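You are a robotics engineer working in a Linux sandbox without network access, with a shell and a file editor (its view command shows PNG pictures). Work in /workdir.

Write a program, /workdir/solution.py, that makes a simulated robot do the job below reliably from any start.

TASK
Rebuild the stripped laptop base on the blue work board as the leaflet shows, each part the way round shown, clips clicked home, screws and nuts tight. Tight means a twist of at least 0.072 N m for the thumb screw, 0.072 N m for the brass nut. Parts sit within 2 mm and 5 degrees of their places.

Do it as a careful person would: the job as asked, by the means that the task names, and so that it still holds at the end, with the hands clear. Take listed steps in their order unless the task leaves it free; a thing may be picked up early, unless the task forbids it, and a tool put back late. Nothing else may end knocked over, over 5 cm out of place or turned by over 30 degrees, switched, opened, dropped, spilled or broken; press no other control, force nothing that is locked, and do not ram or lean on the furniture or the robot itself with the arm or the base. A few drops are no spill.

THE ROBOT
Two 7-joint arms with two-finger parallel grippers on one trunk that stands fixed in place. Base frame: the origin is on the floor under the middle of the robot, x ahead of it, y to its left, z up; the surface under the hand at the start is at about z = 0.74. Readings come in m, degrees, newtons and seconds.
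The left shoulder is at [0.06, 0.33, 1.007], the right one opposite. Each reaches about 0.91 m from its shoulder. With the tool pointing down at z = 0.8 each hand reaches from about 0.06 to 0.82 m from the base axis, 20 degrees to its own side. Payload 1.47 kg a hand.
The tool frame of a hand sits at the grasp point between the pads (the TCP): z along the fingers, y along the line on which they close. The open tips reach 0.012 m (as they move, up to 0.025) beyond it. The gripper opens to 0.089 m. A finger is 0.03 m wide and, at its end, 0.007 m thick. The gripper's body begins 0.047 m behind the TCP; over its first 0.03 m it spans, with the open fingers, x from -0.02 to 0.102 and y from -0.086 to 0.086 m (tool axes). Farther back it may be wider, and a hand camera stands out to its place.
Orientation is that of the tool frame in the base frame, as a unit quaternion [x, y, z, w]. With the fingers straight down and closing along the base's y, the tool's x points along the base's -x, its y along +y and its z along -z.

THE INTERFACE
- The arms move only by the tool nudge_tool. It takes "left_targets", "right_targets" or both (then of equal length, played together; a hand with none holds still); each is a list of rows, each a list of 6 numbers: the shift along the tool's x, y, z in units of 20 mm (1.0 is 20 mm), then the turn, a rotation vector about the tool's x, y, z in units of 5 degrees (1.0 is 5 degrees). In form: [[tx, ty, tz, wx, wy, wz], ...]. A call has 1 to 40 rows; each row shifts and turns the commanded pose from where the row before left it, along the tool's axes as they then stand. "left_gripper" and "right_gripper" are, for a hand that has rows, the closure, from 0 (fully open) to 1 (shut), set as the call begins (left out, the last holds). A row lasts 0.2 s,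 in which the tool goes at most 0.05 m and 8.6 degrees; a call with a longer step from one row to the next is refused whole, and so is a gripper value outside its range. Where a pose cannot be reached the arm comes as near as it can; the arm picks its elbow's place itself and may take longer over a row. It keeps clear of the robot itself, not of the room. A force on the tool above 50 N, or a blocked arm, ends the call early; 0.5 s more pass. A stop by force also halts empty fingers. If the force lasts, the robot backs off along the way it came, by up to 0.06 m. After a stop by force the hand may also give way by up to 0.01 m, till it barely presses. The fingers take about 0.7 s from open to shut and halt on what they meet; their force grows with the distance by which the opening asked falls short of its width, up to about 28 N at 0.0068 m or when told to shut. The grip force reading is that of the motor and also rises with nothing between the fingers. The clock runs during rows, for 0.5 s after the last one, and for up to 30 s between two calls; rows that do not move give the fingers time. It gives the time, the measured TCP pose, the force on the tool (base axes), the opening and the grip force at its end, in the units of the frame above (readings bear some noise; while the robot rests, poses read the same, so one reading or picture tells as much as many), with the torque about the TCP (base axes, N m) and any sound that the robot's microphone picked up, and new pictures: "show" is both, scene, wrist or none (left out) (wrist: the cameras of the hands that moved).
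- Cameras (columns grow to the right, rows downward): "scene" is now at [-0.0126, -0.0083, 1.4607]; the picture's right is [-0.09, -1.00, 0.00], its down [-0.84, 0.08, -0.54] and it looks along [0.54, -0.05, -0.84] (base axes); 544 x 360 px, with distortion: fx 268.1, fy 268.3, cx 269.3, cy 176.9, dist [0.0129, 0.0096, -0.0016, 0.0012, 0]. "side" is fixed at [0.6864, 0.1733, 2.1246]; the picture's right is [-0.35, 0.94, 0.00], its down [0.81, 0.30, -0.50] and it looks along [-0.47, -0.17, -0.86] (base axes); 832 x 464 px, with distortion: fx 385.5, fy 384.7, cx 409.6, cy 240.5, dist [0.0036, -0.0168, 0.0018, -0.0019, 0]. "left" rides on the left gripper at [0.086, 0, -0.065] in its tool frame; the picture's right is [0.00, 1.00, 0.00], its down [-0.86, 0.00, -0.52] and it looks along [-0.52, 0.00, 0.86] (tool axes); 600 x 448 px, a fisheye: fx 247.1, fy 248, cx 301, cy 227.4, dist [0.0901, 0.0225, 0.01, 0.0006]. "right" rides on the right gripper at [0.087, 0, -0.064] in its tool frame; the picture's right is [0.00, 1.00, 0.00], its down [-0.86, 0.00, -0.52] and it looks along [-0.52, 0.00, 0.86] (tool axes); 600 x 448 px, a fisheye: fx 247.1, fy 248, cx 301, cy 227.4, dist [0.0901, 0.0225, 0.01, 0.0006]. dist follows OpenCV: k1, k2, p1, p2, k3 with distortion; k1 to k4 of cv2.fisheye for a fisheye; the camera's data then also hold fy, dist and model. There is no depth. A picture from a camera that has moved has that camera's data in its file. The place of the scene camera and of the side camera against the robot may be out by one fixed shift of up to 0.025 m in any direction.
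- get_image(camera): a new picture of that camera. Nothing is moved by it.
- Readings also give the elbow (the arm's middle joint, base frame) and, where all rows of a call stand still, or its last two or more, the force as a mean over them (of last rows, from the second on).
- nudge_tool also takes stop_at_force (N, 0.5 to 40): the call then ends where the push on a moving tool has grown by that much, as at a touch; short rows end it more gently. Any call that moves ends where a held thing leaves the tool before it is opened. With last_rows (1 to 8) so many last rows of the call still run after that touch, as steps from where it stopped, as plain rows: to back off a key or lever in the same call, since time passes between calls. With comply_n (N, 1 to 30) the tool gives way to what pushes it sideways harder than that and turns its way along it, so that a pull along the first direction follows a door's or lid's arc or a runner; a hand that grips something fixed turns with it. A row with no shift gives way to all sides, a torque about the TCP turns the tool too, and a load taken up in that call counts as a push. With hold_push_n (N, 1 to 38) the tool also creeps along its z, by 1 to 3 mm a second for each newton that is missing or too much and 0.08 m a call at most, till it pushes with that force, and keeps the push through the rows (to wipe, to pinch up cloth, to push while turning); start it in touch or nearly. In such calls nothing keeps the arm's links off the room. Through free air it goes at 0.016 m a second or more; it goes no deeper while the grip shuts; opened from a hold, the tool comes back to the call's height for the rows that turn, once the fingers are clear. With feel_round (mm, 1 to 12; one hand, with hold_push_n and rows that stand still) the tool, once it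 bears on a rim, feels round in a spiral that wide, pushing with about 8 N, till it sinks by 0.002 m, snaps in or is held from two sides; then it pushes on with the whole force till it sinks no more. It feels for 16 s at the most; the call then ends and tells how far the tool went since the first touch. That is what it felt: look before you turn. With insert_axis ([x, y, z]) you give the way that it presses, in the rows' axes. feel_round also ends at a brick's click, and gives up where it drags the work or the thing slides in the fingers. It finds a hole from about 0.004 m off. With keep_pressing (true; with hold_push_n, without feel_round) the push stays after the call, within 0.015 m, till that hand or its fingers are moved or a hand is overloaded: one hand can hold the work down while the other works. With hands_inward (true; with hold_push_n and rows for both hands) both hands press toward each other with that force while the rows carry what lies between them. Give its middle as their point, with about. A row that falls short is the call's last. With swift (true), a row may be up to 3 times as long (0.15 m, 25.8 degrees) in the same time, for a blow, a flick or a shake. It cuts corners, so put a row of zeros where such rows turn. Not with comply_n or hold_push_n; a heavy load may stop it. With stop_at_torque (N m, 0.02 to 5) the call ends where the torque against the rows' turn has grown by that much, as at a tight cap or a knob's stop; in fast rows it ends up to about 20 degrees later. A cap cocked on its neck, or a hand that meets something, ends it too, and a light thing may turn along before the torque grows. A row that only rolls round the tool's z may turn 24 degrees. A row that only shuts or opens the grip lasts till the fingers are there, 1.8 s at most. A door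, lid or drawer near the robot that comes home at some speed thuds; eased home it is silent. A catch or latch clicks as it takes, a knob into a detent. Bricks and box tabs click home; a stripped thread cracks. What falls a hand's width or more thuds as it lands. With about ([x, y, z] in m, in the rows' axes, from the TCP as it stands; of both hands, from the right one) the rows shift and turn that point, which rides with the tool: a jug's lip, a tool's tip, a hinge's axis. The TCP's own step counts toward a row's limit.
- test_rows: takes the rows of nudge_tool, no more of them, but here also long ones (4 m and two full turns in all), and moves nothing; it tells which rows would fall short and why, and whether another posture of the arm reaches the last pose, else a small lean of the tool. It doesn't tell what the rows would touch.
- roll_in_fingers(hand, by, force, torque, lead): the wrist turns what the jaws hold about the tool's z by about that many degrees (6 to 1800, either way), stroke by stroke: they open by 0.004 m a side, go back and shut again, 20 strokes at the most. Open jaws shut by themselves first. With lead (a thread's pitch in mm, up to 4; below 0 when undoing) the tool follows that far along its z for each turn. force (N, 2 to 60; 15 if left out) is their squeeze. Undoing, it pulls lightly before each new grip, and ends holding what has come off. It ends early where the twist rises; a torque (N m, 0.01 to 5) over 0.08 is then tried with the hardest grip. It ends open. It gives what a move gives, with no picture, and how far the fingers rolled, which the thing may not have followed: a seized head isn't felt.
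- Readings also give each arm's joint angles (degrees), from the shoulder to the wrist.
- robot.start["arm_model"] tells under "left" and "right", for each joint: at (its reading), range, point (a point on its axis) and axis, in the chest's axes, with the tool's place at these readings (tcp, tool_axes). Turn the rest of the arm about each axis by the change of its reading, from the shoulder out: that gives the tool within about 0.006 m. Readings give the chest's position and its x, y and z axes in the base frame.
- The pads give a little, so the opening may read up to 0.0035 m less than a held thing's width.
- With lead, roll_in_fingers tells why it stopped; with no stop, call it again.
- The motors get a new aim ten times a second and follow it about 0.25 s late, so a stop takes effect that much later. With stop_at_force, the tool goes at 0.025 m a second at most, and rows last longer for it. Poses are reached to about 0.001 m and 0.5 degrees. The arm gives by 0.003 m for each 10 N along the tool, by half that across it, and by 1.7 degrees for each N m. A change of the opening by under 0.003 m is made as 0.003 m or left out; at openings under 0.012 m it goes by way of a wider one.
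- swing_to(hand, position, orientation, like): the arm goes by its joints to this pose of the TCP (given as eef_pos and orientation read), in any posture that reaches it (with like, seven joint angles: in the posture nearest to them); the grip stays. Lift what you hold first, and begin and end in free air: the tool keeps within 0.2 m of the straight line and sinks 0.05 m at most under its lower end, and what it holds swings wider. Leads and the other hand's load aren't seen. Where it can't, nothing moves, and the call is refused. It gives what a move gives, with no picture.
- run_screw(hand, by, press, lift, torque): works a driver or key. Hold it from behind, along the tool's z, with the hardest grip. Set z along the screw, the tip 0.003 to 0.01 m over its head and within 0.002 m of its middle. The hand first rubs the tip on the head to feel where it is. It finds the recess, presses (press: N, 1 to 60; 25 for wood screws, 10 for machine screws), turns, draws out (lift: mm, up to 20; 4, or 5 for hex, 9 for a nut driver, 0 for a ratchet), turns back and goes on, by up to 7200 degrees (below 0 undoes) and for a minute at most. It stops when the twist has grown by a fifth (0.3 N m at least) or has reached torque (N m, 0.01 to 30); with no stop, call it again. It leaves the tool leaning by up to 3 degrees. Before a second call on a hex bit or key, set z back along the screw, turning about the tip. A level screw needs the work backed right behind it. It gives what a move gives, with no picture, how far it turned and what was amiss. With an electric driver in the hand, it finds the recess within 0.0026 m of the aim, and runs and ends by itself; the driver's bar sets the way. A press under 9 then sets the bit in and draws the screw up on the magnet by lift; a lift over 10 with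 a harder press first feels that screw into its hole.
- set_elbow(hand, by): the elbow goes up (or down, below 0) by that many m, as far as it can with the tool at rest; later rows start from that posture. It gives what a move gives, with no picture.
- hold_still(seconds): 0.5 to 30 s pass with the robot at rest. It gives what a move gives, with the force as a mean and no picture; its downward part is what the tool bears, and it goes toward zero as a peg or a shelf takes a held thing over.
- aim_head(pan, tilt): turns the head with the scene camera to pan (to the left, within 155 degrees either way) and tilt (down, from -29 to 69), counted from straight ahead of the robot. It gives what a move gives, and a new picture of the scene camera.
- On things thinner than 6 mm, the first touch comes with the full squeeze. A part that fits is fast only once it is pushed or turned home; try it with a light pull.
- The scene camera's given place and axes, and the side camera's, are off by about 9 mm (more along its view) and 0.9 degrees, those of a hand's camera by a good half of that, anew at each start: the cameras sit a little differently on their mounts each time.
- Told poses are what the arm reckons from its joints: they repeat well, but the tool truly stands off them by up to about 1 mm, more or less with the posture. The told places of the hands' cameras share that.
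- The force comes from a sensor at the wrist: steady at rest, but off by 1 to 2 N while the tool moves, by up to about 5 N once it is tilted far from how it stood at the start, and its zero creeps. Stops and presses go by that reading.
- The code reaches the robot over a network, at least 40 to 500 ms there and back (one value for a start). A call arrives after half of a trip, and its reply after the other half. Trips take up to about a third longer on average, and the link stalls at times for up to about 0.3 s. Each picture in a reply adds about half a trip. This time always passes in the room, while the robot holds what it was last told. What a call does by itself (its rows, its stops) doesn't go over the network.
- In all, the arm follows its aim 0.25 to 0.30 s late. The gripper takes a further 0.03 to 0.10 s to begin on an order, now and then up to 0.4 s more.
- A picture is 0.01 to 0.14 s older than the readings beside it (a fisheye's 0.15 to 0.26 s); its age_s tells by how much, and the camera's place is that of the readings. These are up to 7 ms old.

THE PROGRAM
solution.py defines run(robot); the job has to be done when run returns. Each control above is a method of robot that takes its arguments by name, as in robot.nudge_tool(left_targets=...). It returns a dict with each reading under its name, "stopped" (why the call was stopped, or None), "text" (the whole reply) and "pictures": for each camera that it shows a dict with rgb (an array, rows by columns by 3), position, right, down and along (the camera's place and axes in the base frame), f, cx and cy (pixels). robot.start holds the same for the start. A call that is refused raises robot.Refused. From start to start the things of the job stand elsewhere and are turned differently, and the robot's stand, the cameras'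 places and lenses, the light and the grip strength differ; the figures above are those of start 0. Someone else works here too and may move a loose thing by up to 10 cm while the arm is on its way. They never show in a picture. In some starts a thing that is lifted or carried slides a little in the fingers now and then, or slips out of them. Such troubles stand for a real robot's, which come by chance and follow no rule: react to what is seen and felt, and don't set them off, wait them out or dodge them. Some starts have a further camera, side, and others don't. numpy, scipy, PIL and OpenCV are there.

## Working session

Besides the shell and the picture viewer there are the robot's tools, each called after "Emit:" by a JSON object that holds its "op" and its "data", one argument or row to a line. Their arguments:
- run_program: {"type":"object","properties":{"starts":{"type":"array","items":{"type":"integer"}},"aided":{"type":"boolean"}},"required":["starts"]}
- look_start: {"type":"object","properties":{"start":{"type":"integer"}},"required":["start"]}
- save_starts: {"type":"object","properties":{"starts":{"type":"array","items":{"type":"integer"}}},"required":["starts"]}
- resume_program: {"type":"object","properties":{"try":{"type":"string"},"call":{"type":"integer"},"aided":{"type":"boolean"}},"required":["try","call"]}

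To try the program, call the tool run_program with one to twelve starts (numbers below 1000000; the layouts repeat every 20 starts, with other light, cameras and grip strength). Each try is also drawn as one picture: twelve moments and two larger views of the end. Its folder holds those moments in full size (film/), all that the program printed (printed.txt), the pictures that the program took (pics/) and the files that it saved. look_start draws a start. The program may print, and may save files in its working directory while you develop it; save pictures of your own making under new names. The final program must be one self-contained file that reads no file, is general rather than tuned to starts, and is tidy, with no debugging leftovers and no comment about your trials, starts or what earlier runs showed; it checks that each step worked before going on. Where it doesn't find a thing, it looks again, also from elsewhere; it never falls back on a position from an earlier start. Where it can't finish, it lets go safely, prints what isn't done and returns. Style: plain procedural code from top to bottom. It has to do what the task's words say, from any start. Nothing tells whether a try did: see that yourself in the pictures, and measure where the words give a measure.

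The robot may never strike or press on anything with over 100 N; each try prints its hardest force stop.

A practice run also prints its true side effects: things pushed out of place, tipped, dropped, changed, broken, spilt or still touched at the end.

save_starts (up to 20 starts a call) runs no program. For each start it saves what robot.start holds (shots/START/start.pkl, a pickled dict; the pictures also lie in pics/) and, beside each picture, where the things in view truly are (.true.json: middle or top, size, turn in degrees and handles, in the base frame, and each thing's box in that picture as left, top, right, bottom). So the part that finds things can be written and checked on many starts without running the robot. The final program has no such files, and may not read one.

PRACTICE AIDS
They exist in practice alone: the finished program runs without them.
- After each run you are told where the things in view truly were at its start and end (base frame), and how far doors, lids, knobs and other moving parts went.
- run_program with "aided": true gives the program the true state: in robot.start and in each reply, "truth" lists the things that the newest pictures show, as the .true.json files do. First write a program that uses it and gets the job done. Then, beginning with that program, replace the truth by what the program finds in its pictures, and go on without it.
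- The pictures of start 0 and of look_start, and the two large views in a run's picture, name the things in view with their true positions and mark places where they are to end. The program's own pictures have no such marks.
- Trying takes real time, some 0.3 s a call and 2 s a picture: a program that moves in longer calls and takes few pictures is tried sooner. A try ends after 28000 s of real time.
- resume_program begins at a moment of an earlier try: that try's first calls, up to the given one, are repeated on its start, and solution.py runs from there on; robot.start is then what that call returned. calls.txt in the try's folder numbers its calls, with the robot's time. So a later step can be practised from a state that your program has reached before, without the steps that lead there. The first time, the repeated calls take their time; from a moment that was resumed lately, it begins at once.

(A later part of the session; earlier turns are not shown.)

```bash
        room = min(-cv2.pointPolygonTest(hull, tuple(spot), True) for hull in hulls for spot in (point[:2], behind))
        strains = [strain(h, upright(h, point, 180)) for h in HANDS]
        return (max(40 + SHAPES[thing["name"]][0]["radius"] - room, 0) + strains[HANDS.index(hand)]
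                + min(sum(strains), 15) + 0.03 * math.dist(point, seat[:3, 3]))

    return min((on_base(x, y, -3) for x in range(-165, 101, 15) for y in range(-390, 400, 15)), key=cost)


E
cat > p8_about.py <<'E'
# ---------------------------------------------------------------- getting about

def within_reach(hand, pose):
    """The pose, drawn back to where the arm reaches with ease and keeps off the leaflet."""
    pose = pose.copy()
    pose[0, 3] = min(pose[0, 3], on_base(110, 0, 0)[0])
    distance, bearing = from_shoulder(hand, pose[:3, 3])
    pose[:2, 3] -= max(distance - 690, 0) * turn("z", bearing)[:2, 0]
    return pose


def overlooking(hand, point, height, wrist=None):
    """A pose from which the hand's camera sees the surroundings of a point."""
    wrist = 180 - 140 * side_of(hand) if wrist is None else wrist
    return within_reach(hand, upright(hand, [*point[:2], level_of_board() + height], wrist) @ shift(-40, 0, 0))


def raised(pose, height=95):
    return shift(0, 0, max(level_of_board() + height - pose[2, 3], 0)) @ pose


def clear_of_things(pose, gap, room, without=None):
    """The pose, raised till the fingertips have some room under them."""
    points = carry(pose, finger_points(0, gap, 5))
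    return shift(0, 0, max((heights_under(points, without) + room - points[:, 2]).max(), 0)) @ pose


def travel(hand, pose, gap=None, rest=2, height=95, stride=45):
    """Goes up, across and down to a pose."""
    now = aim_of(hand)
    stops = [] if close(shift(0, 0, pose[2, 3] - now[2, 3]) @ now, pose, 15, 15) else [raised(now, height), raised(pose, height)]
    stops = [stop for stop, end in zip(stops, (now, pose)) if stop[2, 3] > end[2, 3] + 1]
    return move({hand: stops + [pose]}, None if gap is None else {hand: gap}, stride, rest)


def park(hand):
    pose = overlooking(hand, on_base(-150, 400 * side_of(hand), 0), 170, float(np.clip(present_wrist_angle(hand), 40, 320)))
    if math.dist(tool_pose(hand)[:3, 3], pose[:3, 3]) > 60:
        travel(hand, pose, rest=0)


def take_turn(hand):
    """Clears the way for a hand, and brings its elbow back if that has swung out."""
    park(other_hand(hand))
    if abs(reading(hand, "joint angles")[2]) > 55:
        move({hand: [raised(tool_pose(hand), 155)]})
        ease_posture(hand, upright(hand, tool_pose(hand)[:3, 3], float(np.clip(present_wrist_angle(hand), 20, 340))))


def advance(hand, pose, force, stride=2.0):
    """Goes toward a pose till it meets a force. Returns how far short of the pose it ended."""
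    move({hand: [pose]}, stride=stride, stop_at_force=force)
    return float((pose[:3, 3] - tool_pose(hand)[:3, 3]) @ pose[:3, 2])


def withdraw(hand, distance, rest=1):
    move({hand: [aim_of(hand) @ shift(0, 0, -distance)]}, stride=8, rest=rest)


# ---------------------------------------------------------------- learning where everything is

def find_base(views):
    return max((s for view in views for s in find("base", [view], (500, 0), (250, 400), 745, 3)), key=rating_of, default=None)


def survey_middle(hand):
    views = []
    for x, y in ((-150, 70 * side_of(hand)), (-20, 0)):
        travel(hand, overlooking(hand, on_base(x, y, 0), 145), FULL_GAP)
        views.append(look(hand))
    return views


def survey_ends():
    """Pictures of both ends of the board, taken with both hands at once."""
    views = []
    for x, y in ((-160, 240), (-50, 240), (50, 240), (50, 400), (-50, 400), (-160, 400)):
        move({hand: [overlooking(hand, on_base(x, y * side_of(hand), 0), 145)] for hand in HANDS}, dict.fromkeys(HANDS, FULL_GAP), rest=1)
        views += [look(hand) for hand in HANDS]
    return views


def calibrate(hand):
    """Looks at the bare base from many sides and touches its floor, to learn how the hand's camera sits."""
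    views = survey_middle(hand)
    base = fit(SHAPES["base"], find("base", views[-1:], on_base(0, 0, 0)[:2], (30, 30), level_of_board(), 1)[0]["pose"], views, [9, 9, 9, 0.1, 0.1, 2], (12, 6, 3, 2))[0]
    for wrist in (140, 55, -30):
        move({hand: [upright(hand, carry(base, [-20, -55, 60]), 180 - side_of(hand) * wrist)]}, {hand: 0}, rest=2)
        views.append(look(hand))
    mount, base, agreement = solve_mount(views, base)
    pose = tool_pose(hand)
    pose[:2, 3] = carry(base, [-20, -55, 0])[:2]
    advance(hand, pose @ shift(0, 0, 60), 4)
    rise = tool_pose(hand)[2, 3] - tip_length(0) + 0.3 - carry(base, [-20, -55, 0])[2]
    world["mounts"][hand] = shift(0, 0, -rise) @ mount
    world["base"]["pose"] = shift(0, 0, rise) @ base
    note("calibrated", hand, world["mounts"][hand][:3, 3], world["base"]["pose"][:3, 3], agreement)
    withdraw(hand, 30)
    park(hand)
    set_gap(hand, FULL_GAP)
    return views


def search(name, views, count, centre=None):
    """Adds the likeliest things of a kind to what is known: from near a point, or from all over the board."""
    centre, extent = (on_base(-45, 0, 0), (185, 470)) if centre is None else (centre, (125, 125))
    sightings, found = find(name, views, centre[:2], extent, level_of_board() + RESTS.get(name, 0), 2 + 3 * count), []
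    for _ in range(count):
        best = max(sightings, key=rating_of, default=None)
        if best and best["rating"] > 1.5:
            found.append(best)
            note("found", name, best["pose"], best["rating"])
            explain(name, best["pose"], views, 300)
            sightings = [s for s in sightings if s is not best and (
                math.dist(middle_of(name, s["pose"]), middle_of(name, best["pose"])) > 3 * SHAPES[name][0]["radius"]
                or suitability(name, s["pose"], best_views(name, s["pose"], views, 3)) > 0.3)]
    world["things"] += found
    return found


def pad_under(thing):
    """The pad that a part lies on at first, and that stays behind as an obstacle."""
    corners = 0.7 * SHAPES[thing["name"]][0]["corners"]
    low, high = corners.min(0), corners.max(0)
    return {"name": "support", "pose": thing["pose"].copy(), "solids": [box(low[0], high[0], low[1], high[1], -20, -0.5, "pink")]}


def take_stock():
    start = world["robot"].start["pictures"]
    world["base"] = find_base([make_view(camera, start[camera]) for camera in HANDS])
    world["things"] = [world["base"]]
    world["base"]["pose"] = shift(*world["base"]["pose"][:3, 3]) @ turn("z", yaw_of(world["base"]["pose"]))
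    note("base", world["base"]["pose"][:3, 3], world["base"]["rating"])
    for hand in HANDS:
        ease_posture(hand, overlooking(hand, on_base(-160, 400 * side_of(hand), 0), 200))
    views = [view for hand in HANDS for view in calibrate(hand)[:2]]
    views = [remounted(view, world["mounts"][view["camera"]]) for view in views] + survey_ends()
    for view in views:
        view.pop("usual", None)
    explain("base", world["base"]["pose"], views, 3000)
    for name in ("mainboard", "battery", "drive", "fan", "heat sink", "foam", "memory", "port card", "switch card",
                 "processor", "radio card", "cell", "speaker", "sticker", "nut", "jack", "screw", "pad"):
        for thing in search(name, views, max(1, sum(step[0] == name for step in STEPS))):
            if name in RESTS:
                world["things"].append(pad_under(thing))


def account_for(views, without=None):
    """Marks the known things that lie near enough to matter in the views."""
    for other, view in itertools.product(world["things"], views):
        if other is not without and other["name"] in SHAPES:
            if without is None or math.dist(other["pose"][:2, 3], without["pose"][:2, 3]) < 60 + SHAPES[other["name"]][0]["radius"]:
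                explain(other["name"], other["pose"], [view], 30 if without else 100)
    return views


def look_for(name, point=None):
    """Looks for a missing part round the point where it was last, then everywhere. Returns it, or None."""
    if point is not None:
        hand = min(HANDS, key=lambda hand: from_shoulder(hand, point)[0])
        take_turn(hand)
        views = []
        for offset in ((-50, -60, 0), (-50, 60, 0), (50, 60, 0), (50, -60, 0)):
            travel(hand, overlooking(hand, point + offset, 125, float(np.clip(present_wrist_angle(hand), 40, 320))), FULL_GAP)
            views.append(look(hand))
        found = search(name, account_for(views), 1, point)
        if found:
            return found[0]
    views = []
    for hand in HANDS:
        take_turn(hand)
        views += survey_middle(hand)
    park(hand)
    return next(iter(search(name, account_for(views + survey_ends()), 1)), None)


E
python - <<'E'
s=open('/workdir/dev/p4_robot.py').read()
s=s.replace('''def reading(hand, name):''','''def side_of(hand):
    return 1 if hand == "left" else -1


def other_hand(hand):
    return HANDS[1 - HANDS.index(hand)]


def reading(hand, name):''')
s=s.replace('''    side = 1 if hand == "left" else -1
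    like''','''    side = side_of(hand)
    like''').replace('''180 + (joint if hand == "left" else -joint)''','''180 + side_of(hand) * joint''')
open('/workdir/dev/p4_robot.py','w').write(s)
E
rm p8_handle.py
cat > p9_handle.py <<'E'
# ---------------------------------------------------------------- taking things

def look_at(hand, thing):
    return account_for([look(hand)], thing)[0]


def above(hand, thing, tool):
    """A pose with the camera close over a thing, and the wrist turned as for the given pose of the tool."""
    point = middle_of(thing["name"], thing["pose"]) if thing["name"] != "heat sink" else carry(thing["pose"], [40, -22, 0])
    height = max(corners_of(SHAPES[thing["name"]], thing["pose"])[:, 2].max(), level_of_board() + 15) + 42
    pose = shift(*point[:2], height) @ turn("z", yaw_of(tool @ DOWN)) @ DOWN
    return clear_of_things(within_reach(hand, pose @ shift(-70, 0, 0)), FULL_GAP, 10)


def look_round(hand, thing):
    """Pictures of a small thing from all sides."""
    views, wrists = [], (35, 130, 230, 325)
    for wrist in wrists if present_wrist_angle(hand) < 180 else wrists[::-1]:
        pose = upright(hand, middle_of(thing["name"], thing["pose"]) + [0, 0, 45], wrist)
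        move({hand: [clear_of_things(within_reach(hand, pose), FULL_GAP, 10)]}, rest=2)
        views.append(look_at(hand, thing))
    return views


def approach(thing, seat):
    """Looks closely at a thing till a hand stands right over it, ready to take it. Returns the plan, or None."""
    name, plan = thing["name"], plan_grasp(thing, seat, HANDS)
    hand = plan["hand"]
    take_turn(hand)
    travel(hand, above(hand, thing, plan["tool"]), FULL_GAP)
    views = [look_at(hand, thing)]
    for _ in range(5):
        sighting = examine(thing, views)
        if sighting["rating"] > 2 and name == "jack" and len(views) == 1 and (sighting["rating"] < 3.5 or tilt_of(sighting["pose"]) > 30):
            views += look_round(hand, thing)
            sighting = examine(thing, views)
        if len(views) > 1 and agreement_with(name, sighting["pose"], views[-1]) < 0.25:
            note("moved?", agreement_with(name, sighting["pose"], views[-1]))
            views = views[-1:]
            sighting = examine(thing, views)
        if sighting["rating"] < 2:
            return None
        thing["pose"] = sighting["pose"]
        plan = plan_grasp(thing, seat, [hand])
        ready = clear_of_things(plan["tool"] @ shift(0, 0, -22), plan["gap"] + 25, 4)
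        note("plan", plan["hand"], plan["purpose"], plan["held"], plan["gap"], plan["cost"], agreement_with(name, sighting["pose"], views[-1]))
        if len(views) > 1 and close(ready, tool_pose(hand), 8, 12):
            move({hand: [ready @ shift(0, 0, 3)]}, {hand: plan["gap"]}, stride=4, rest=1)
            return plan
        travel(hand, ready, min(plan["gap"] + 25, FULL_GAP))
        views.append(look_at(hand, thing))
    return None


def holds(plan):
    return max(plan["width"] - 3, 0.8) < gap_of(plan["hand"]) < plan["width"] + 2


def take(thing, plan):
    """Closes the hand on a thing, and notes how the thing sits in it."""
    hand = plan["hand"]
    short = advance(hand, plan["tool"], 4, 4)
    note("down", short, (inverse(plan["tool"]) @ tool_pose(hand))[:3, 3], gap_of(hand), reading(hand, "force"))
    if short < 1.5:
        set_gap(hand, max(plan["width"] - 8, 0))
        error = inverse(tool_pose(hand)) @ plan["tool"]
        note("shut", error, gap_of(hand), reading(hand, "force"), reading(hand, "grasp_force"))
        if holds(plan):
            plan["grip"] = shift(error[0, 3], 0, error[2, 3]) @ turn("y", rotation_of(error)[1]) @ inverse(plan["held"])
            plan["seen"] = seen_in_hand(thing, plan["grip"], look(hand))[0]
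            return True
        set_gap(hand, plan["gap"])
    thing.setdefault("failed", []).append((plan["tool"], plan["gap"]))
    withdraw(hand, 30)
    return False


def seen_in_hand(thing, grip, view):
    """The pose in the tool's frame at which a view shows a held thing, and how well it agrees."""
    pose, agreement = fit(SHAPES[thing["name"]], view["tool"] @ grip, [view], [2, 0.5, 1.5, 1, 3, 1], (6, 3, 2, 1.5), view["tool"])
    note("in hand", (inverse(view["tool"]) @ pose - grip)[:3, 3], rotation_of(inverse(view["tool"]) @ pose @ inverse(grip)), agreement)
    return inverse(view["tool"]) @ pose, agreement


def bring(thing, plan, pose):
    """Carries a held thing to a pose of the tool. Tells whether it is still in the hand."""
    hand = plan["hand"]
    depth = tool_pose(hand)[2, 3] - corners_of(SHAPES[thing["name"]], tool_pose(hand) @ plan["grip"])[:, 2].min()
    travel(hand, pose, height=65 + depth, stride=30)
    thing["pose"] = tool_pose(hand) @ plan["grip"]
    if not holds(plan):
        thing["pose"][2, 3] = level_of_board()
    return holds(plan)


def release(plan):
    set_gap(plan["hand"], plan["width"] + 4.5)
    withdraw(plan["hand"], 24, 2)


def lay_down(thing, plan, seat):
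    """Lays a held thing on a free part of the board; with the hand leaning far over, it topples upright."""
    name, hand = thing["name"], plan["hand"]
    place = free_place(thing, hand, seat)
    pose = upright(hand, place, 180) @ turn("y", 65 if plan["purpose"] == "tip" else 0)
    lying = pose @ plan["grip"]
    pose = shift(*(place - middle_of(name, lying))[:2], place[2] + 0.7 - corners_of(SHAPES[name], lying)[:, 2].min()) @ pose
    withdraw(hand, 12)
    if bring(thing, plan, shift(0, 0, 20) @ pose):
        advance(hand, pose, 4, 4)
        note("laid", (tool_pose(hand) - pose)[:3, 3], reading(hand, "force"))
        thing["pose"] = laid_flat(name, tool_pose(hand) @ plan["grip"])
        thing["pose"][2, 3] += place[2] - corners_of(SHAPES[name], thing["pose"])[:, 2].min()
        release(plan)


def hand_over(thing, plan):
    """Lets the other hand take a held screw by its head, from along its axis. Returns that hand's plan, or None."""
    giver, taker = plan["hand"], other_hand(plan["hand"])
    withdraw(giver, 12)
    if not bring(thing, plan, shift(430, 0, level_of_board() + 125) @ turn("z", -90 * side_of(giver)) @ DOWN @ turn("y", -45)):
        return None
    grip, views = GRIPS["screw"][0], []
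    for x, z in ((-70, -35), (0, -22)):
        thing["pose"] = frame(thing["pose"][:3, 3], thing["pose"][:3, 2], [1, 0, 0])
        held = grip_pose(grip, 90)
        travel(taker, thing["pose"] @ held @ shift(x, 0, z), 45)
        views.append(look(taker))
        thing["pose"], agreement = fit(SHAPES["screw"], thing["pose"], views, [3, 3, 3, 1, 1, 0.01], (9, 5, 3, 1.5), thing["pose"],
                                       [(fingers(gap_of(giver), 0.6), tool_pose(giver))])
        note("offered", (thing["pose"] - tool_pose(giver) @ plan["grip"])[:3, 3], agreement, inverse(thing["pose"] @ held) @ tool_pose(taker))
    held = grip_pose((0, 0, 4 if world.get("shank") else 6.2, *grip[3:]), 90)
    new = {"hand": taker, "held": held, "tool": thing["pose"] @ held, "width": grip[4], "gap": grip[4] + 8, "purpose": "put"}
    move({taker: [new["tool"] @ shift(0, 0, -15)]}, {taker: new["gap"]}, stride=4, rest=1)
    if take(thing, new):
        look(giver)
        set_gap(giver, 22)
        move({giver: [aim_of(giver) @ shift(30, 0, -10)]}, stride=10)
        park(giver)
        return new
    park(taker)
    lay_down(thing, plan, thing["pose"])
    return None


# ---------------------------------------------------------------- fitting parts

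def refit_host(step, views, extra=()):
    """Fits the base or the mainboard to views from near a seat, and lets all that is fitted follow."""
    host = host_of(step)
    blockers = [(SHAPES[t["name"]], t["pose"]) for t in world["things"] if t.get("fitted") and t is not host and t["name"] != "base"]
    pose, agreement = fit(SHAPES[host["name"]], host["pose"], views, [2, 2, 0.6, 0.15, 0.15, 0.6], (6, 3, 2, 1.5), blockers=blockers + list(extra))
    note("host", host["name"], (pose @ shift(*step[2]))[:3, 3] - seat_of(step)[:3, 3], rotation_of(inverse(host["pose"]) @ pose), agreement)
    if agreement > 0.3:
        change = pose @ inverse(host["pose"])
        for thing in world["things"]:
            if thing.get("fitted") or thing is world["base"]:
                thing["pose"] = change @ thing["pose"]


def put(thing, step, plan):
    name, hand, entry = thing["name"], plan["hand"], step[3]
    wrist = 300 if name in ("screw", "nut") else present_wrist_angle(hand)
    turned = turn("z", best_turn(name, hand, seat_of(step), inverse(plan["grip"]), wrist)[1])
    if name == "cell":
        turned = turn("z", best_turn("speaker", hand, seat_of(step) @ turn("z", 45 - yaw_of(inverse(plan["grip"]) @ DOWN)), inverse(plan["grip"]), wrist)[1] + 45 - yaw_of(inverse(plan["grip"]) @ DOWN))

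    def goal(height):
        return shift(0, 0, height) @ seat_of(step) @ turned @ inverse(plan["grip"])

    withdraw(hand, 12)
    views, blockers = [], []
    for pose in (within_reach(hand, goal(entry + 32) @ shift(-55, 0, 0)), goal(entry + 7)):
        if views:
            move({hand: [goal(entry + 32), pose]}, stride=30, rest=2)
        elif not bring(thing, plan, pose):
            return False
        views.append(look(hand))
        views[-1]["blockers"].append((SHAPES[name], views[-1]["tool"] @ plan["grip"]))
    seen, agreement = seen_in_hand(thing, plan["grip"], {**views[-1], "blockers": views[-1]["blockers"][:1]})
    slip = seen @ inverse(plan["seen"])
    note("slip", (seen - plan["seen"])[:3, 3], rotation_of(slip), gap_of(hand))
    if name in ("mainboard", "heat sink"):
        plan["grip"] = seen
    elif not close(seen, plan["seen"], 0.8, 2):
        plan["grip"] = slip @ plan["grip"]
    refit_host(step, views)
    move({hand: [goal(entry + 2)]}, stride=4)
    where = lambda: inverse(seat_of(step) @ turned) @ tool_pose(hand) @ plan["grip"]
    note("hover", where())
    advance(hand, goal(-5), 4, 1.5)
    note("touch", where(), reading(hand, "force"), reading(hand, "moment"))
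    thing["pose"] = tool_pose(hand) @ plan["grip"]
    plan["turned"] = turned
    return finish(thing, step, plan, where)


def finish(thing, step, plan, where):
    name, hand, clicks = thing["name"], plan["hand"], world["clicks"]
    if name in ("screw", "nut"):
        return try_thread(thing, step, plan, where)
    if where()[2, 3] > 3 and name not in ("radio card", "processor", "cell", "heat sink"):
        look(hand)
        reply = ask("nudge_tool", **{f"{hand}_targets": [STILL] * 3}, hold_push_n=10, feel_round=2.5)
        note("felt", where(), reading(hand, "force"))
        ask("nudge_tool", **{f"{hand}_targets": [STILL] * 3}, hold_push_n=1)
        note("eased", where(), reading(hand, "force"))
    if name not in ("radio card", "processor", "cell", "heat sink", "mainboard"):
        advance(hand, aim_of(hand) @ shift(0, 0, 16), 32, 1.5)
        note("pushed", where(), reading(hand, "force"), gap_of(hand))
    look(hand)
    set_gap(hand, plan["width"] + 4.5)
    note("opened", where(), reading(hand, "force"))
    withdraw(hand, 24, 2)
    thing.update(pose=seat_of(step) @ plan["turned"])
    error = check(thing, step, plan)
    if name in PRESSES and world["clicks"] == clicks and math.hypot(*error[:2, 3]) < 2.5:
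        bearing, gap, top = PRESSES[name]
        poses = [thing["pose"] @ shift(0, 0, top + tip_length(gap)) @ turn("z", bearing + 90 + flip) @ DOWN for flip in (0, 180)]
        pose = min(poses, key=lambda pose: effort(hand, pose))
        travel(hand, pose @ shift(0, 0, -12), gap, 3)
        for force in (4, 30, 40):
            if world["clicks"] == clicks:
                advance(hand, aim_of(hand) @ shift(0, 0, 22), force, 1.5)
                note("press", force, (tool_pose(hand) - pose)[:3, 3], reading(hand, "force"))
                move({hand: [aim_of(hand) @ shift(0, 0, -2)]}, stride=2)
        withdraw(hand, 24, 2)
        check(thing, step, plan)
    thing["fitted"] = True
    return True


def check(thing, step, plan):
    name, hand = thing["name"], plan["hand"]
    views = [look(hand)]
    travel(hand, above(hand, thing, tool_pose(hand)), FULL_GAP)
    views.append(look(hand))
    refit_host(step, views, [(SHAPES[name], thing["pose"])])
    seen, agreement = fit(SHAPES[name], seat_of(step) @ plan["turned"], views, [2, 2, 2, 2, 2, 3], (8, 4, 2, 1.5))
    error = inverse(seat_of(step)) @ seen @ inverse(plan["turned"])
    note("CHECK", name, error, agreement, true_place(name, seen))
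    thing["pose"] = seen if name in ("mainboard", "heat sink") else seat_of(step) @ plan["turned"]
    return error


def try_thread(thing, step, plan, where):
    name, hand = thing["name"], plan["hand"]
    look(hand)
    reply = ask("nudge_tool", **{f"{hand}_targets": [STILL] * 3}, hold_push_n=6, feel_round=2)
    note("felt", where(), reading(hand, "force"))
    look(hand)
    for _ in range(2):
        ask("nudge_tool", **{f"{hand}_targets": [[0, 0, 0, 0, 0, 3]] * 7}, hold_push_n=4)
        note("turned", where(), reading(hand, "force"), reading(hand, "moment"))
    ask("nudge_tool", **{f"{hand}_targets": [STILL] * 3}, hold_push_n=1)
    note("eased", where(), reading(hand, "force"))
    look(hand)
    set_gap(hand, plan["width"] + 6)
    note("opened", where(), reading(hand, "force"))
    for attempt in range(4):
        withdraw(hand, 24, 2)
        pose = shift(*(seat_of(step) @ shift(0, 0, 10))[:3, 3]) @ turn("z", yaw_of(tool_pose(hand) @ DOWN)) @ DOWN @ shift(0, 0, -tip_length(0))
        look(hand)
        move({hand: [pose @ shift(0, 0, -14)]}, {hand: 0}, rest=4)
        top = advance(hand, pose @ shift(0, 0, 3), 3, 1.5) - 3
        note("TOP", top, true_place(name, seat_of(step)))
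        if attempt == 3 or attempt and "twist" in reply["text"] and top < 1: break
        move({hand: [pose @ shift(0, 0, -top - 5)]})
        set_gap(hand, plan["width"] + 8)
        depth = 4 if name == "nut" else min(top + 2.5, 4.5)
        note("grip depth", depth, advance(hand, pose @ shift(0, 0, -top + depth - 0.7), 4))
        reply = ask("roll_in_fingers", hand=hand, by=720, force=25, torque=0.1, lead=0.5)
        note("rolled", (tool_pose(hand) - pose)[:3, 3], gap_of(hand), reading(hand, "force"))
    withdraw(hand, 24, 2)
    thing.update(pose=seat_of(step), fitted=True)
    return True


def do_step(step):
    """Finds a part and fits it, beginning anew from wherever it lies if something goes wrong."""
    name = step[0]
    loose = [thing for thing in world["things"] if thing["name"] == name and not thing.get("fitted")]
    thing = min(loose, key=lambda thing: math.dist(thing["pose"][:2, 3], seat_of(step)[:2, 3]), default=None)
    for _ in range(5):
        thing = thing or look_for(name)
        plan = thing and approach(thing, seat_of(step))
        if thing and not plan:
            world["things"] = [other for other in world["things"] if other is not thing]
            thing = look_for(name, middle_of(name, thing["pose"]))
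        elif thing and take(thing, plan):
            if plan["purpose"] == "offer":
                plan = hand_over(thing, plan)
            if plan and plan["purpose"] != "put":
                lay_down(thing, plan, seat_of(step))
            elif plan and put(thing, step, plan):
                return True
    return False


E
cat >> devhead.py <<'E'
TRUE_NAMES = {'speaker':'laptop speaker','mainboard':'laptop mainboard'}
def true_place(name, pose):
    things = DEV.get("last") or []
    things = things["things"] if isinstance(things, dict) else things
    near = [t for t in things if name in t["name"] and "base" not in t["name"]]
    if not near: return ""
    t = min(near, key=lambda t: math.dist(np.array(t["centre"]) * 1000, pose[:3, 3]))
    o = OFFS[world["layout"]]
    return f"TRUE {np.array(t['centre']) * 1000 - [490 + o[0], -80 + o[1], 751]} yaw {t.get('yaw')} tilt {t.get('tilt')}"
OFFS={0:(0,0),1:(-50,100),11:(-50,100),2:(100,50),3:(100,200),4:(-50,150),5:(50,150),8:(50,150),12:(50,150),6:(0,200),18:(0,200),7:(100,150),9:(50,50),10:(100,100),15:(100,100),17:(100,100),13:(-50,0),14:(50,100),16:(100,0),19:(0,50)}
E
cat > mkrun.py <<'E'
"""python mkrun.py 'plan dict' [states: L=path ...] -> e_run.py"""
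import sys,pickle,zlib,base64
plans=sys.argv[1]; states={}
for a in sys.argv[2:]:
    L,p=a.split('='); st=pickle.load(open('/workdir/runs/'+p,'rb'))
    st['dev']={k:st['dev'][k] for k in ('calls','pics')}
    if 'stock' in p and L.endswith('f'): st['dev']={'calls':0,'pics':0}; st['fresh']=True; st['aims']={}
    states[int(L.rstrip('f'))]=base64.b64encode(zlib.compress(pickle.dumps(st))).decode()
open('/workdir/dev/e_run.py','w').write(f'''STATES={states!r}
PLANS={plans}
def run(robot):
    L = list(STATES)[0] if len(PLANS) == 1 and STATES else layout(robot)
    begin(robot, STATES.get(L)); world["layout"] = L
    try:
        if L not in STATES:
            take_stock(); save_state("stock")
        elif world.pop("fresh", None):
            for hand in HANDS: ease_posture(hand, overlooking(hand, on_base(-160, 400 * side_of(hand), 0), 200))
        for i in PLANS[L]:
            if isinstance(i, str): exec(i); continue
            note("STEP", i, STEPS[i][0]); ok = do_step(STEPS[i]); save_state(i)
            if not ok: print("FAILED", i, STEPS[i][0])
    except Exception:
        traceback.print_exc()
''')
E
sh mk.sh; python -m pyflakes core.py 2>&1 | head; python - <<'E'
from data import *
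import core
core.note=lambda *a: print(*[x if not isinstance(x,np.ndarray) or x.shape!=(4,4) else (x[:3,3],rotation_of(x)) for x in a])
st=pickle.load(open('/workdir/runs/009_start0/state_stock.pkl','rb')); start=pickle.load(open('/workdir/shots/0/start.pkl','rb')); begin(start); world.update(st)
for t in world['things']:
    if t['name'] in GRIPS:
        step=[s for s in STEPS if s[0]==t['name']][0]
        seat=world['base']['pose']@shift(-18,-58,7)@shift(*step[2]) if step[1]!='base' else seat_of(step)
        t0=time.time(); p=plan_grasp(t,seat,HANDS); print(t['name'],t['pose'][:3,3],p['hand'],p['purpose'],round(p['cost'],1),p['gap'],round(p['width'],1),p['tool'][:3,3],round(tilt_of(p['tool']@DOWN)),round(time.time()-t0,2))
t=[t for t in world['things'] if t['name']=='jack'][0]; t0=time.time(); print(free_place(t,'left',seat_of(STEPS[6]))-on_base(0,0,0),time.time()-t0)
print(grip_pose(GRIPS['screw'][0],90))
E
```

```text
python3.13: No module named pyflakes
mainboard [ 557.84 -370.05  761.9 ] right put 2.3 68 59 [ 567.99 -403.96  792.65] 0 0.01
battery [591.65 209.39 747.23] left put 1.6 57 48 [591.75 209.03 779.62] 1 0.0
drive [510.06 134.61 746.71] left put 0.3 63 54 [510.22 134.24 771.65] 1 0.0
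fan [ 348.68 -509.09  747.1 ] right put 46.2 65 56 [ 347.73 -510.71  776.12] 4 0.05
heat sink [ 367.87 -305.06  764.51] right put 2.1 19.3 10.3 [ 433.79 -352.35  785.98] 1 0.0
memory [334.7  -64.35 754.83] right put 0.6 39 30 [333.89 -64.37 780.78] 2 0.0
memory [334.63  37.74 755.28] right put 0.6 39 30 [335.07  37.89 781.25] 1 0.0
port card [425.06 124.96 755.39] left put 0.1 23 14 [425.16 129.36 783.6 ] 1 0.0
switch card [417.81 264.72 755.94] left put 3.0 23 14 [417.27 264.82 784.6 ] 1 0.0
processor [ 334.98 -152.41  755.8 ] right put 0.7 44 35 [ 335.1  -153.32  780.81] 2 0.0
radio card [ 334.88 -218.26  756.06] left put 1.3 39 30 [ 335.3  -218.86  781.22] 2 0.0
cell [341.77 119.93 756.32] right put 0.4 29 20 [345.01 122.85 782.45] 9 0.01
speaker [452.05 356.67 747.27] left put 1.1 25 16 [451.97 356.87 778.26] 0 0.01
speaker [381.96 251.83 747.7 ] left put 2.9 25 16 [381.84 251.98 781.69] 0 0.07
nut [ 314.29 -292.32  747.85] right put 0.3 21.4 12.4 [ 313.   -291.23  777.23] 3 0.01
nut [ 485.13 -466.21  747.82] right put 0.3 21.4 12.4 [ 484.45 -466.45  777.24] 1 0.01
jack [311.64 242.64 747.32] left put 1.6 23 14 [304.36 240.87 780.96] 3 0.01
screw [487.34 360.26 752.74] left offer 38.1 20.66644970360028 11.7 [481.33 368.8  774.39] 1 0.01
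screw [ 323.6  -489.24  754.84] right offer 77.5 20.666195769217424 11.7 [ 322.27 -500.52  776.03] 3 0.01
[ 13.33 285.09  -2.74] 0.12116312980651855
[[ 1.   -0.    0.    0.  ]
 [-0.   -1.    0.    0.  ]
 [ 0.    0.   -1.   30.41]
 [ 0.    0.    0.    1.  ]]
```

```bash
cd /workdir; ls; ls dev; wc -l dev/p*.py; cat dev/mk.sh dev/build.sh dev/mkrun.py; cat dev/devhead.py
```

```text
dev
pics
runs
shots
solution.py
start0
ba.py
ba_left.pkl
ba_right.pkl
base.py
build.sh
cal_005_start0.pkl
cal_006_start0.pkl
col0.pkl
col1.pkl
colstat.py
core.py
cs2.py
data.py
devhead.py
e1.py
e2.py
found008_0.pkl
found008_2.pkl
found008_3.pkl
found008_4.pkl
found008_5.pkl
found008_9.pkl
gt.py
gt008_0.pkl
gt008_2.pkl
gt008_3.pkl
gt008_4.pkl
gt008_5.pkl
gt008_9.pkl
mfit.py
mk.sh
mkrun.py
mot.py
mounts008.pkl
p1_geom.py
p2_models.py
p2b_colour.py
p2c_tones.py
p3_fit.py
p4_robot.py
p5_look.py
p6_calib.py
p7_plan.py
p8_about.py
p9_handle.py
t.py
t1.py
t2.py
t2h.py
tc.py
tf.py
view.py
   94 dev/p1_geom.py
  199 dev/p2_models.py
   31 dev/p2b_colour.py
   31 dev/p2c_tones.py
  152 dev/p3_fit.py
  139 dev/p4_robot.py
  248 dev/p5_look.py
   33 dev/p6_calib.py
  192 dev/p7_plan.py
  176 dev/p8_about.py
  299 dev/p9_handle.py
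 1594 total
cd /workdir/dev; cat p1_geom.py p2_models.py p2b_colour.py p2c_tones.py p3_fit.py $(ls p[4-9]*.py 2>/dev/null) > core.py
cd /workdir/dev; sh mk.sh; cat core.py devhead.py $1 > ../solution.py; python -c "import ast;ast.parse(open('../solution.py').read())"; python -m pyflakes ../solution.py 2>/dev/null
"""python mkrun.py 'plan dict' [states: L=path ...] -> e_run.py"""
import sys,pickle,zlib,base64
plans=sys.argv[1]; states={}
for a in sys.argv[2:]:
    L,p=a.split('='); st=pickle.load(open('/workdir/runs/'+p,'rb'))
    st['dev']={k:st['dev'][k] for k in ('calls','pics')}
    if 'stock' in p and L.endswith('f'): st['dev']={'calls':0,'pics':0}; st['fresh']=True; st['aims']={}
    states[int(L.rstrip('f'))]=base64.b64encode(zlib.compress(pickle.dumps(st))).decode()
open('/workdir/dev/e_run.py','w').write(f'''STATES={states!r}
PLANS={plans}
def run(robot):
    L = list(STATES)[0] if len(PLANS) == 1 and STATES else layout(robot)
    begin(robot, STATES.get(L)); world["layout"] = L
    try:
        if L not in STATES:
            take_stock(); save_state("stock")
        elif world.pop("fresh", None):
            for hand in HANDS: ease_posture(hand, overlooking(hand, on_base(-160, 400 * side_of(hand), 0), 200))
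        for i in PLANS[L]:
            if isinstance(i, str): exec(i); continue
            note("STEP", i, STEPS[i][0]); ok = do_step(STEPS[i]); save_state(i)
            if not ok: print("FAILED", i, STEPS[i][0])
    except Exception:
        traceback.print_exc()
''')

import pickle, time, traceback, zlib, base64
np.set_printoptions(precision=2, suppress=True, linewidth=200)
DEV = {"calls": 0, "pics": 0, "t0": time.time(), "keys": set()}
def show(x):
    if isinstance(x, np.ndarray) and x.shape == (4, 4): return f"[{x[:3,3]} r{rotation_of(x).round(1)}]"
    if isinstance(x, (float, np.floating)): return f"{x:.2f}"
    return str(x)
def note(*items):
    with open("log.txt", "a") as f: f.write(f"{DEV['calls']:4d} p{DEV['pics']:03d} {world['readings']['time']:6.1f} " + " ".join(show(x) for x in items) + "\n")
_ask = ask
def ask(control, **arguments):
    DEV["calls"] += 1
    reply = _ask(control, **arguments)
    with open("replies.txt", "a") as f: f.write(f"#{DEV['calls']} {control} { {k: (len(v) if 'targets' in k else v) for k, v in arguments.items()} }\n{reply['text']}\n")
    if "truth" in reply: DEV["truth"] = reply["truth"]
    odd = [l for l in reply["text"].splitlines() if not l.startswith(("time", "left_", "right_", "chest", "head pan", "left joints", "right joints", "taken")) and "as much as was asked" not in l and l.strip()]
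    if odd and control != "get_image": note("   !!", control, " | ".join(odd)[:300])
    return reply
_look = look
def look(camera):
    view = _look(camera)
    DEV["pics"] += 1
    keep = {k: v for k, v in view.items() if k not in ("picture", "tones", "usual")}
    keep["png"] = cv2.imencode(".png", view["picture"].astype(np.uint8))[1]
    keep["things"] = world.get("things"); keep["truth"] = DEV.pop("truth", None); DEV["last"] = keep["truth"]; keep["gap"] = gap_of(camera) if camera in HANDS else 0
    pickle.dump(keep, open(f"p{DEV['pics']:03d}.pkl", "wb"))
    return view
def save_state(tag):
    pickle.dump({**{k: v for k, v in world.items() if k not in ("robot", "rays", "readings")}, "dev": dict(DEV), "arm_model": world["readings"]["arm_model"]}, open(f"state_{tag}.pkl", "wb"))
    note("STATE", tag, "real", round(time.time() - DEV["t0"]))
def begin(robot, state=None):
    world.update(robot=robot, readings=dict(robot.start), mounts={}, rays={}, aims={}, clicks=0)
    if state:
        state = pickle.loads(zlib.decompress(base64.b64decode(state)))
        DEV.update(state.pop("dev"), t0=time.time()); world["readings"].setdefault("arm_model", state.pop("arm_model")); world.update(state)
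def layout(robot):
    return min(range(20), key=lambda i: np.abs(np.array(LEFT0[i]) - robot.start["left_eef_pos"][:2]).sum() + np.abs(np.array(RIGHT0[i]) - robot.start["right_eef_pos"][:2]).sum())
LEFT0=[[0.4585, 0.0592], [0.443, 0.1347], [0.4449, 0.1281], [0.3911, 0.2476], [0.4453, 0.123], [0.4014, 0.2306], [0.4541, 0.4521], [0.3797, 0.2662], [0.4179, 0.3115], [0.4389, 0.1459], [0.4365, 0.153], [0.4457, 0.1246], [0.5137, 0.3527], [0.3791, 0.0994], [0.4695, 0.2282], [0.4174, 0.1999], [0.4487, 0.1146], [0.4032, 0.2276], [0.4194, 0.1954], [0.3621, 0.1504]]
RIGHT0=[[0.4277, -0.3881], [0.3568, -0.1607], [0.3937, -0.2439], [0.3893, -0.0488], [0.4071, -0.2205], [0.431, -0.1688], [0.4607, -0.0426], [0.4325, -0.1648], [0.3814, -0.0894], [0.396, -0.2402], [0.4288, -0.1741], [0.4361, -0.1571], [0.4603, -0.0446], [0.4003, -0.2313], [0.4591, -0.1857], [0.4308, -0.1716], [0.4291, -0.3414], [0.4617, -0.1922], [0.4502, -0.1084], [0.537, -0.2983]]
TRUE_NAMES = {'speaker':'laptop speaker','mainboard':'laptop mainboard'}
def true_place(name, pose):
    things = DEV.get("last") or []
    things = things["things"] if isinstance(things, dict) else things
    near = [t for t in things if name in t["name"] and "base" not in t["name"]]
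    if not near: return ""
    t = min(near, key=lambda t: math.dist(np.array(t["centre"]) * 1000, pose[:3, 3]))
    o = OFFS[world["layout"]]
    return f"TRUE {np.array(t['centre']) * 1000 - [490 + o[0], -80 + o[1], 751]} yaw {t.get('yaw')} tilt {t.get('tilt')}"
OFFS={0:(0,0),1:(-50,100),11:(-50,100),2:(100,50),3:(100,200),4:(-50,150),5:(50,150),8:(50,150),12:(50,150),6:(0,200),18:(0,200),7:(100,150),9:(50,50),10:(100,100),15:(100,100),17:(100,100),13:(-50,0),14:(50,100),16:(100,0),19:(0,50)}
```

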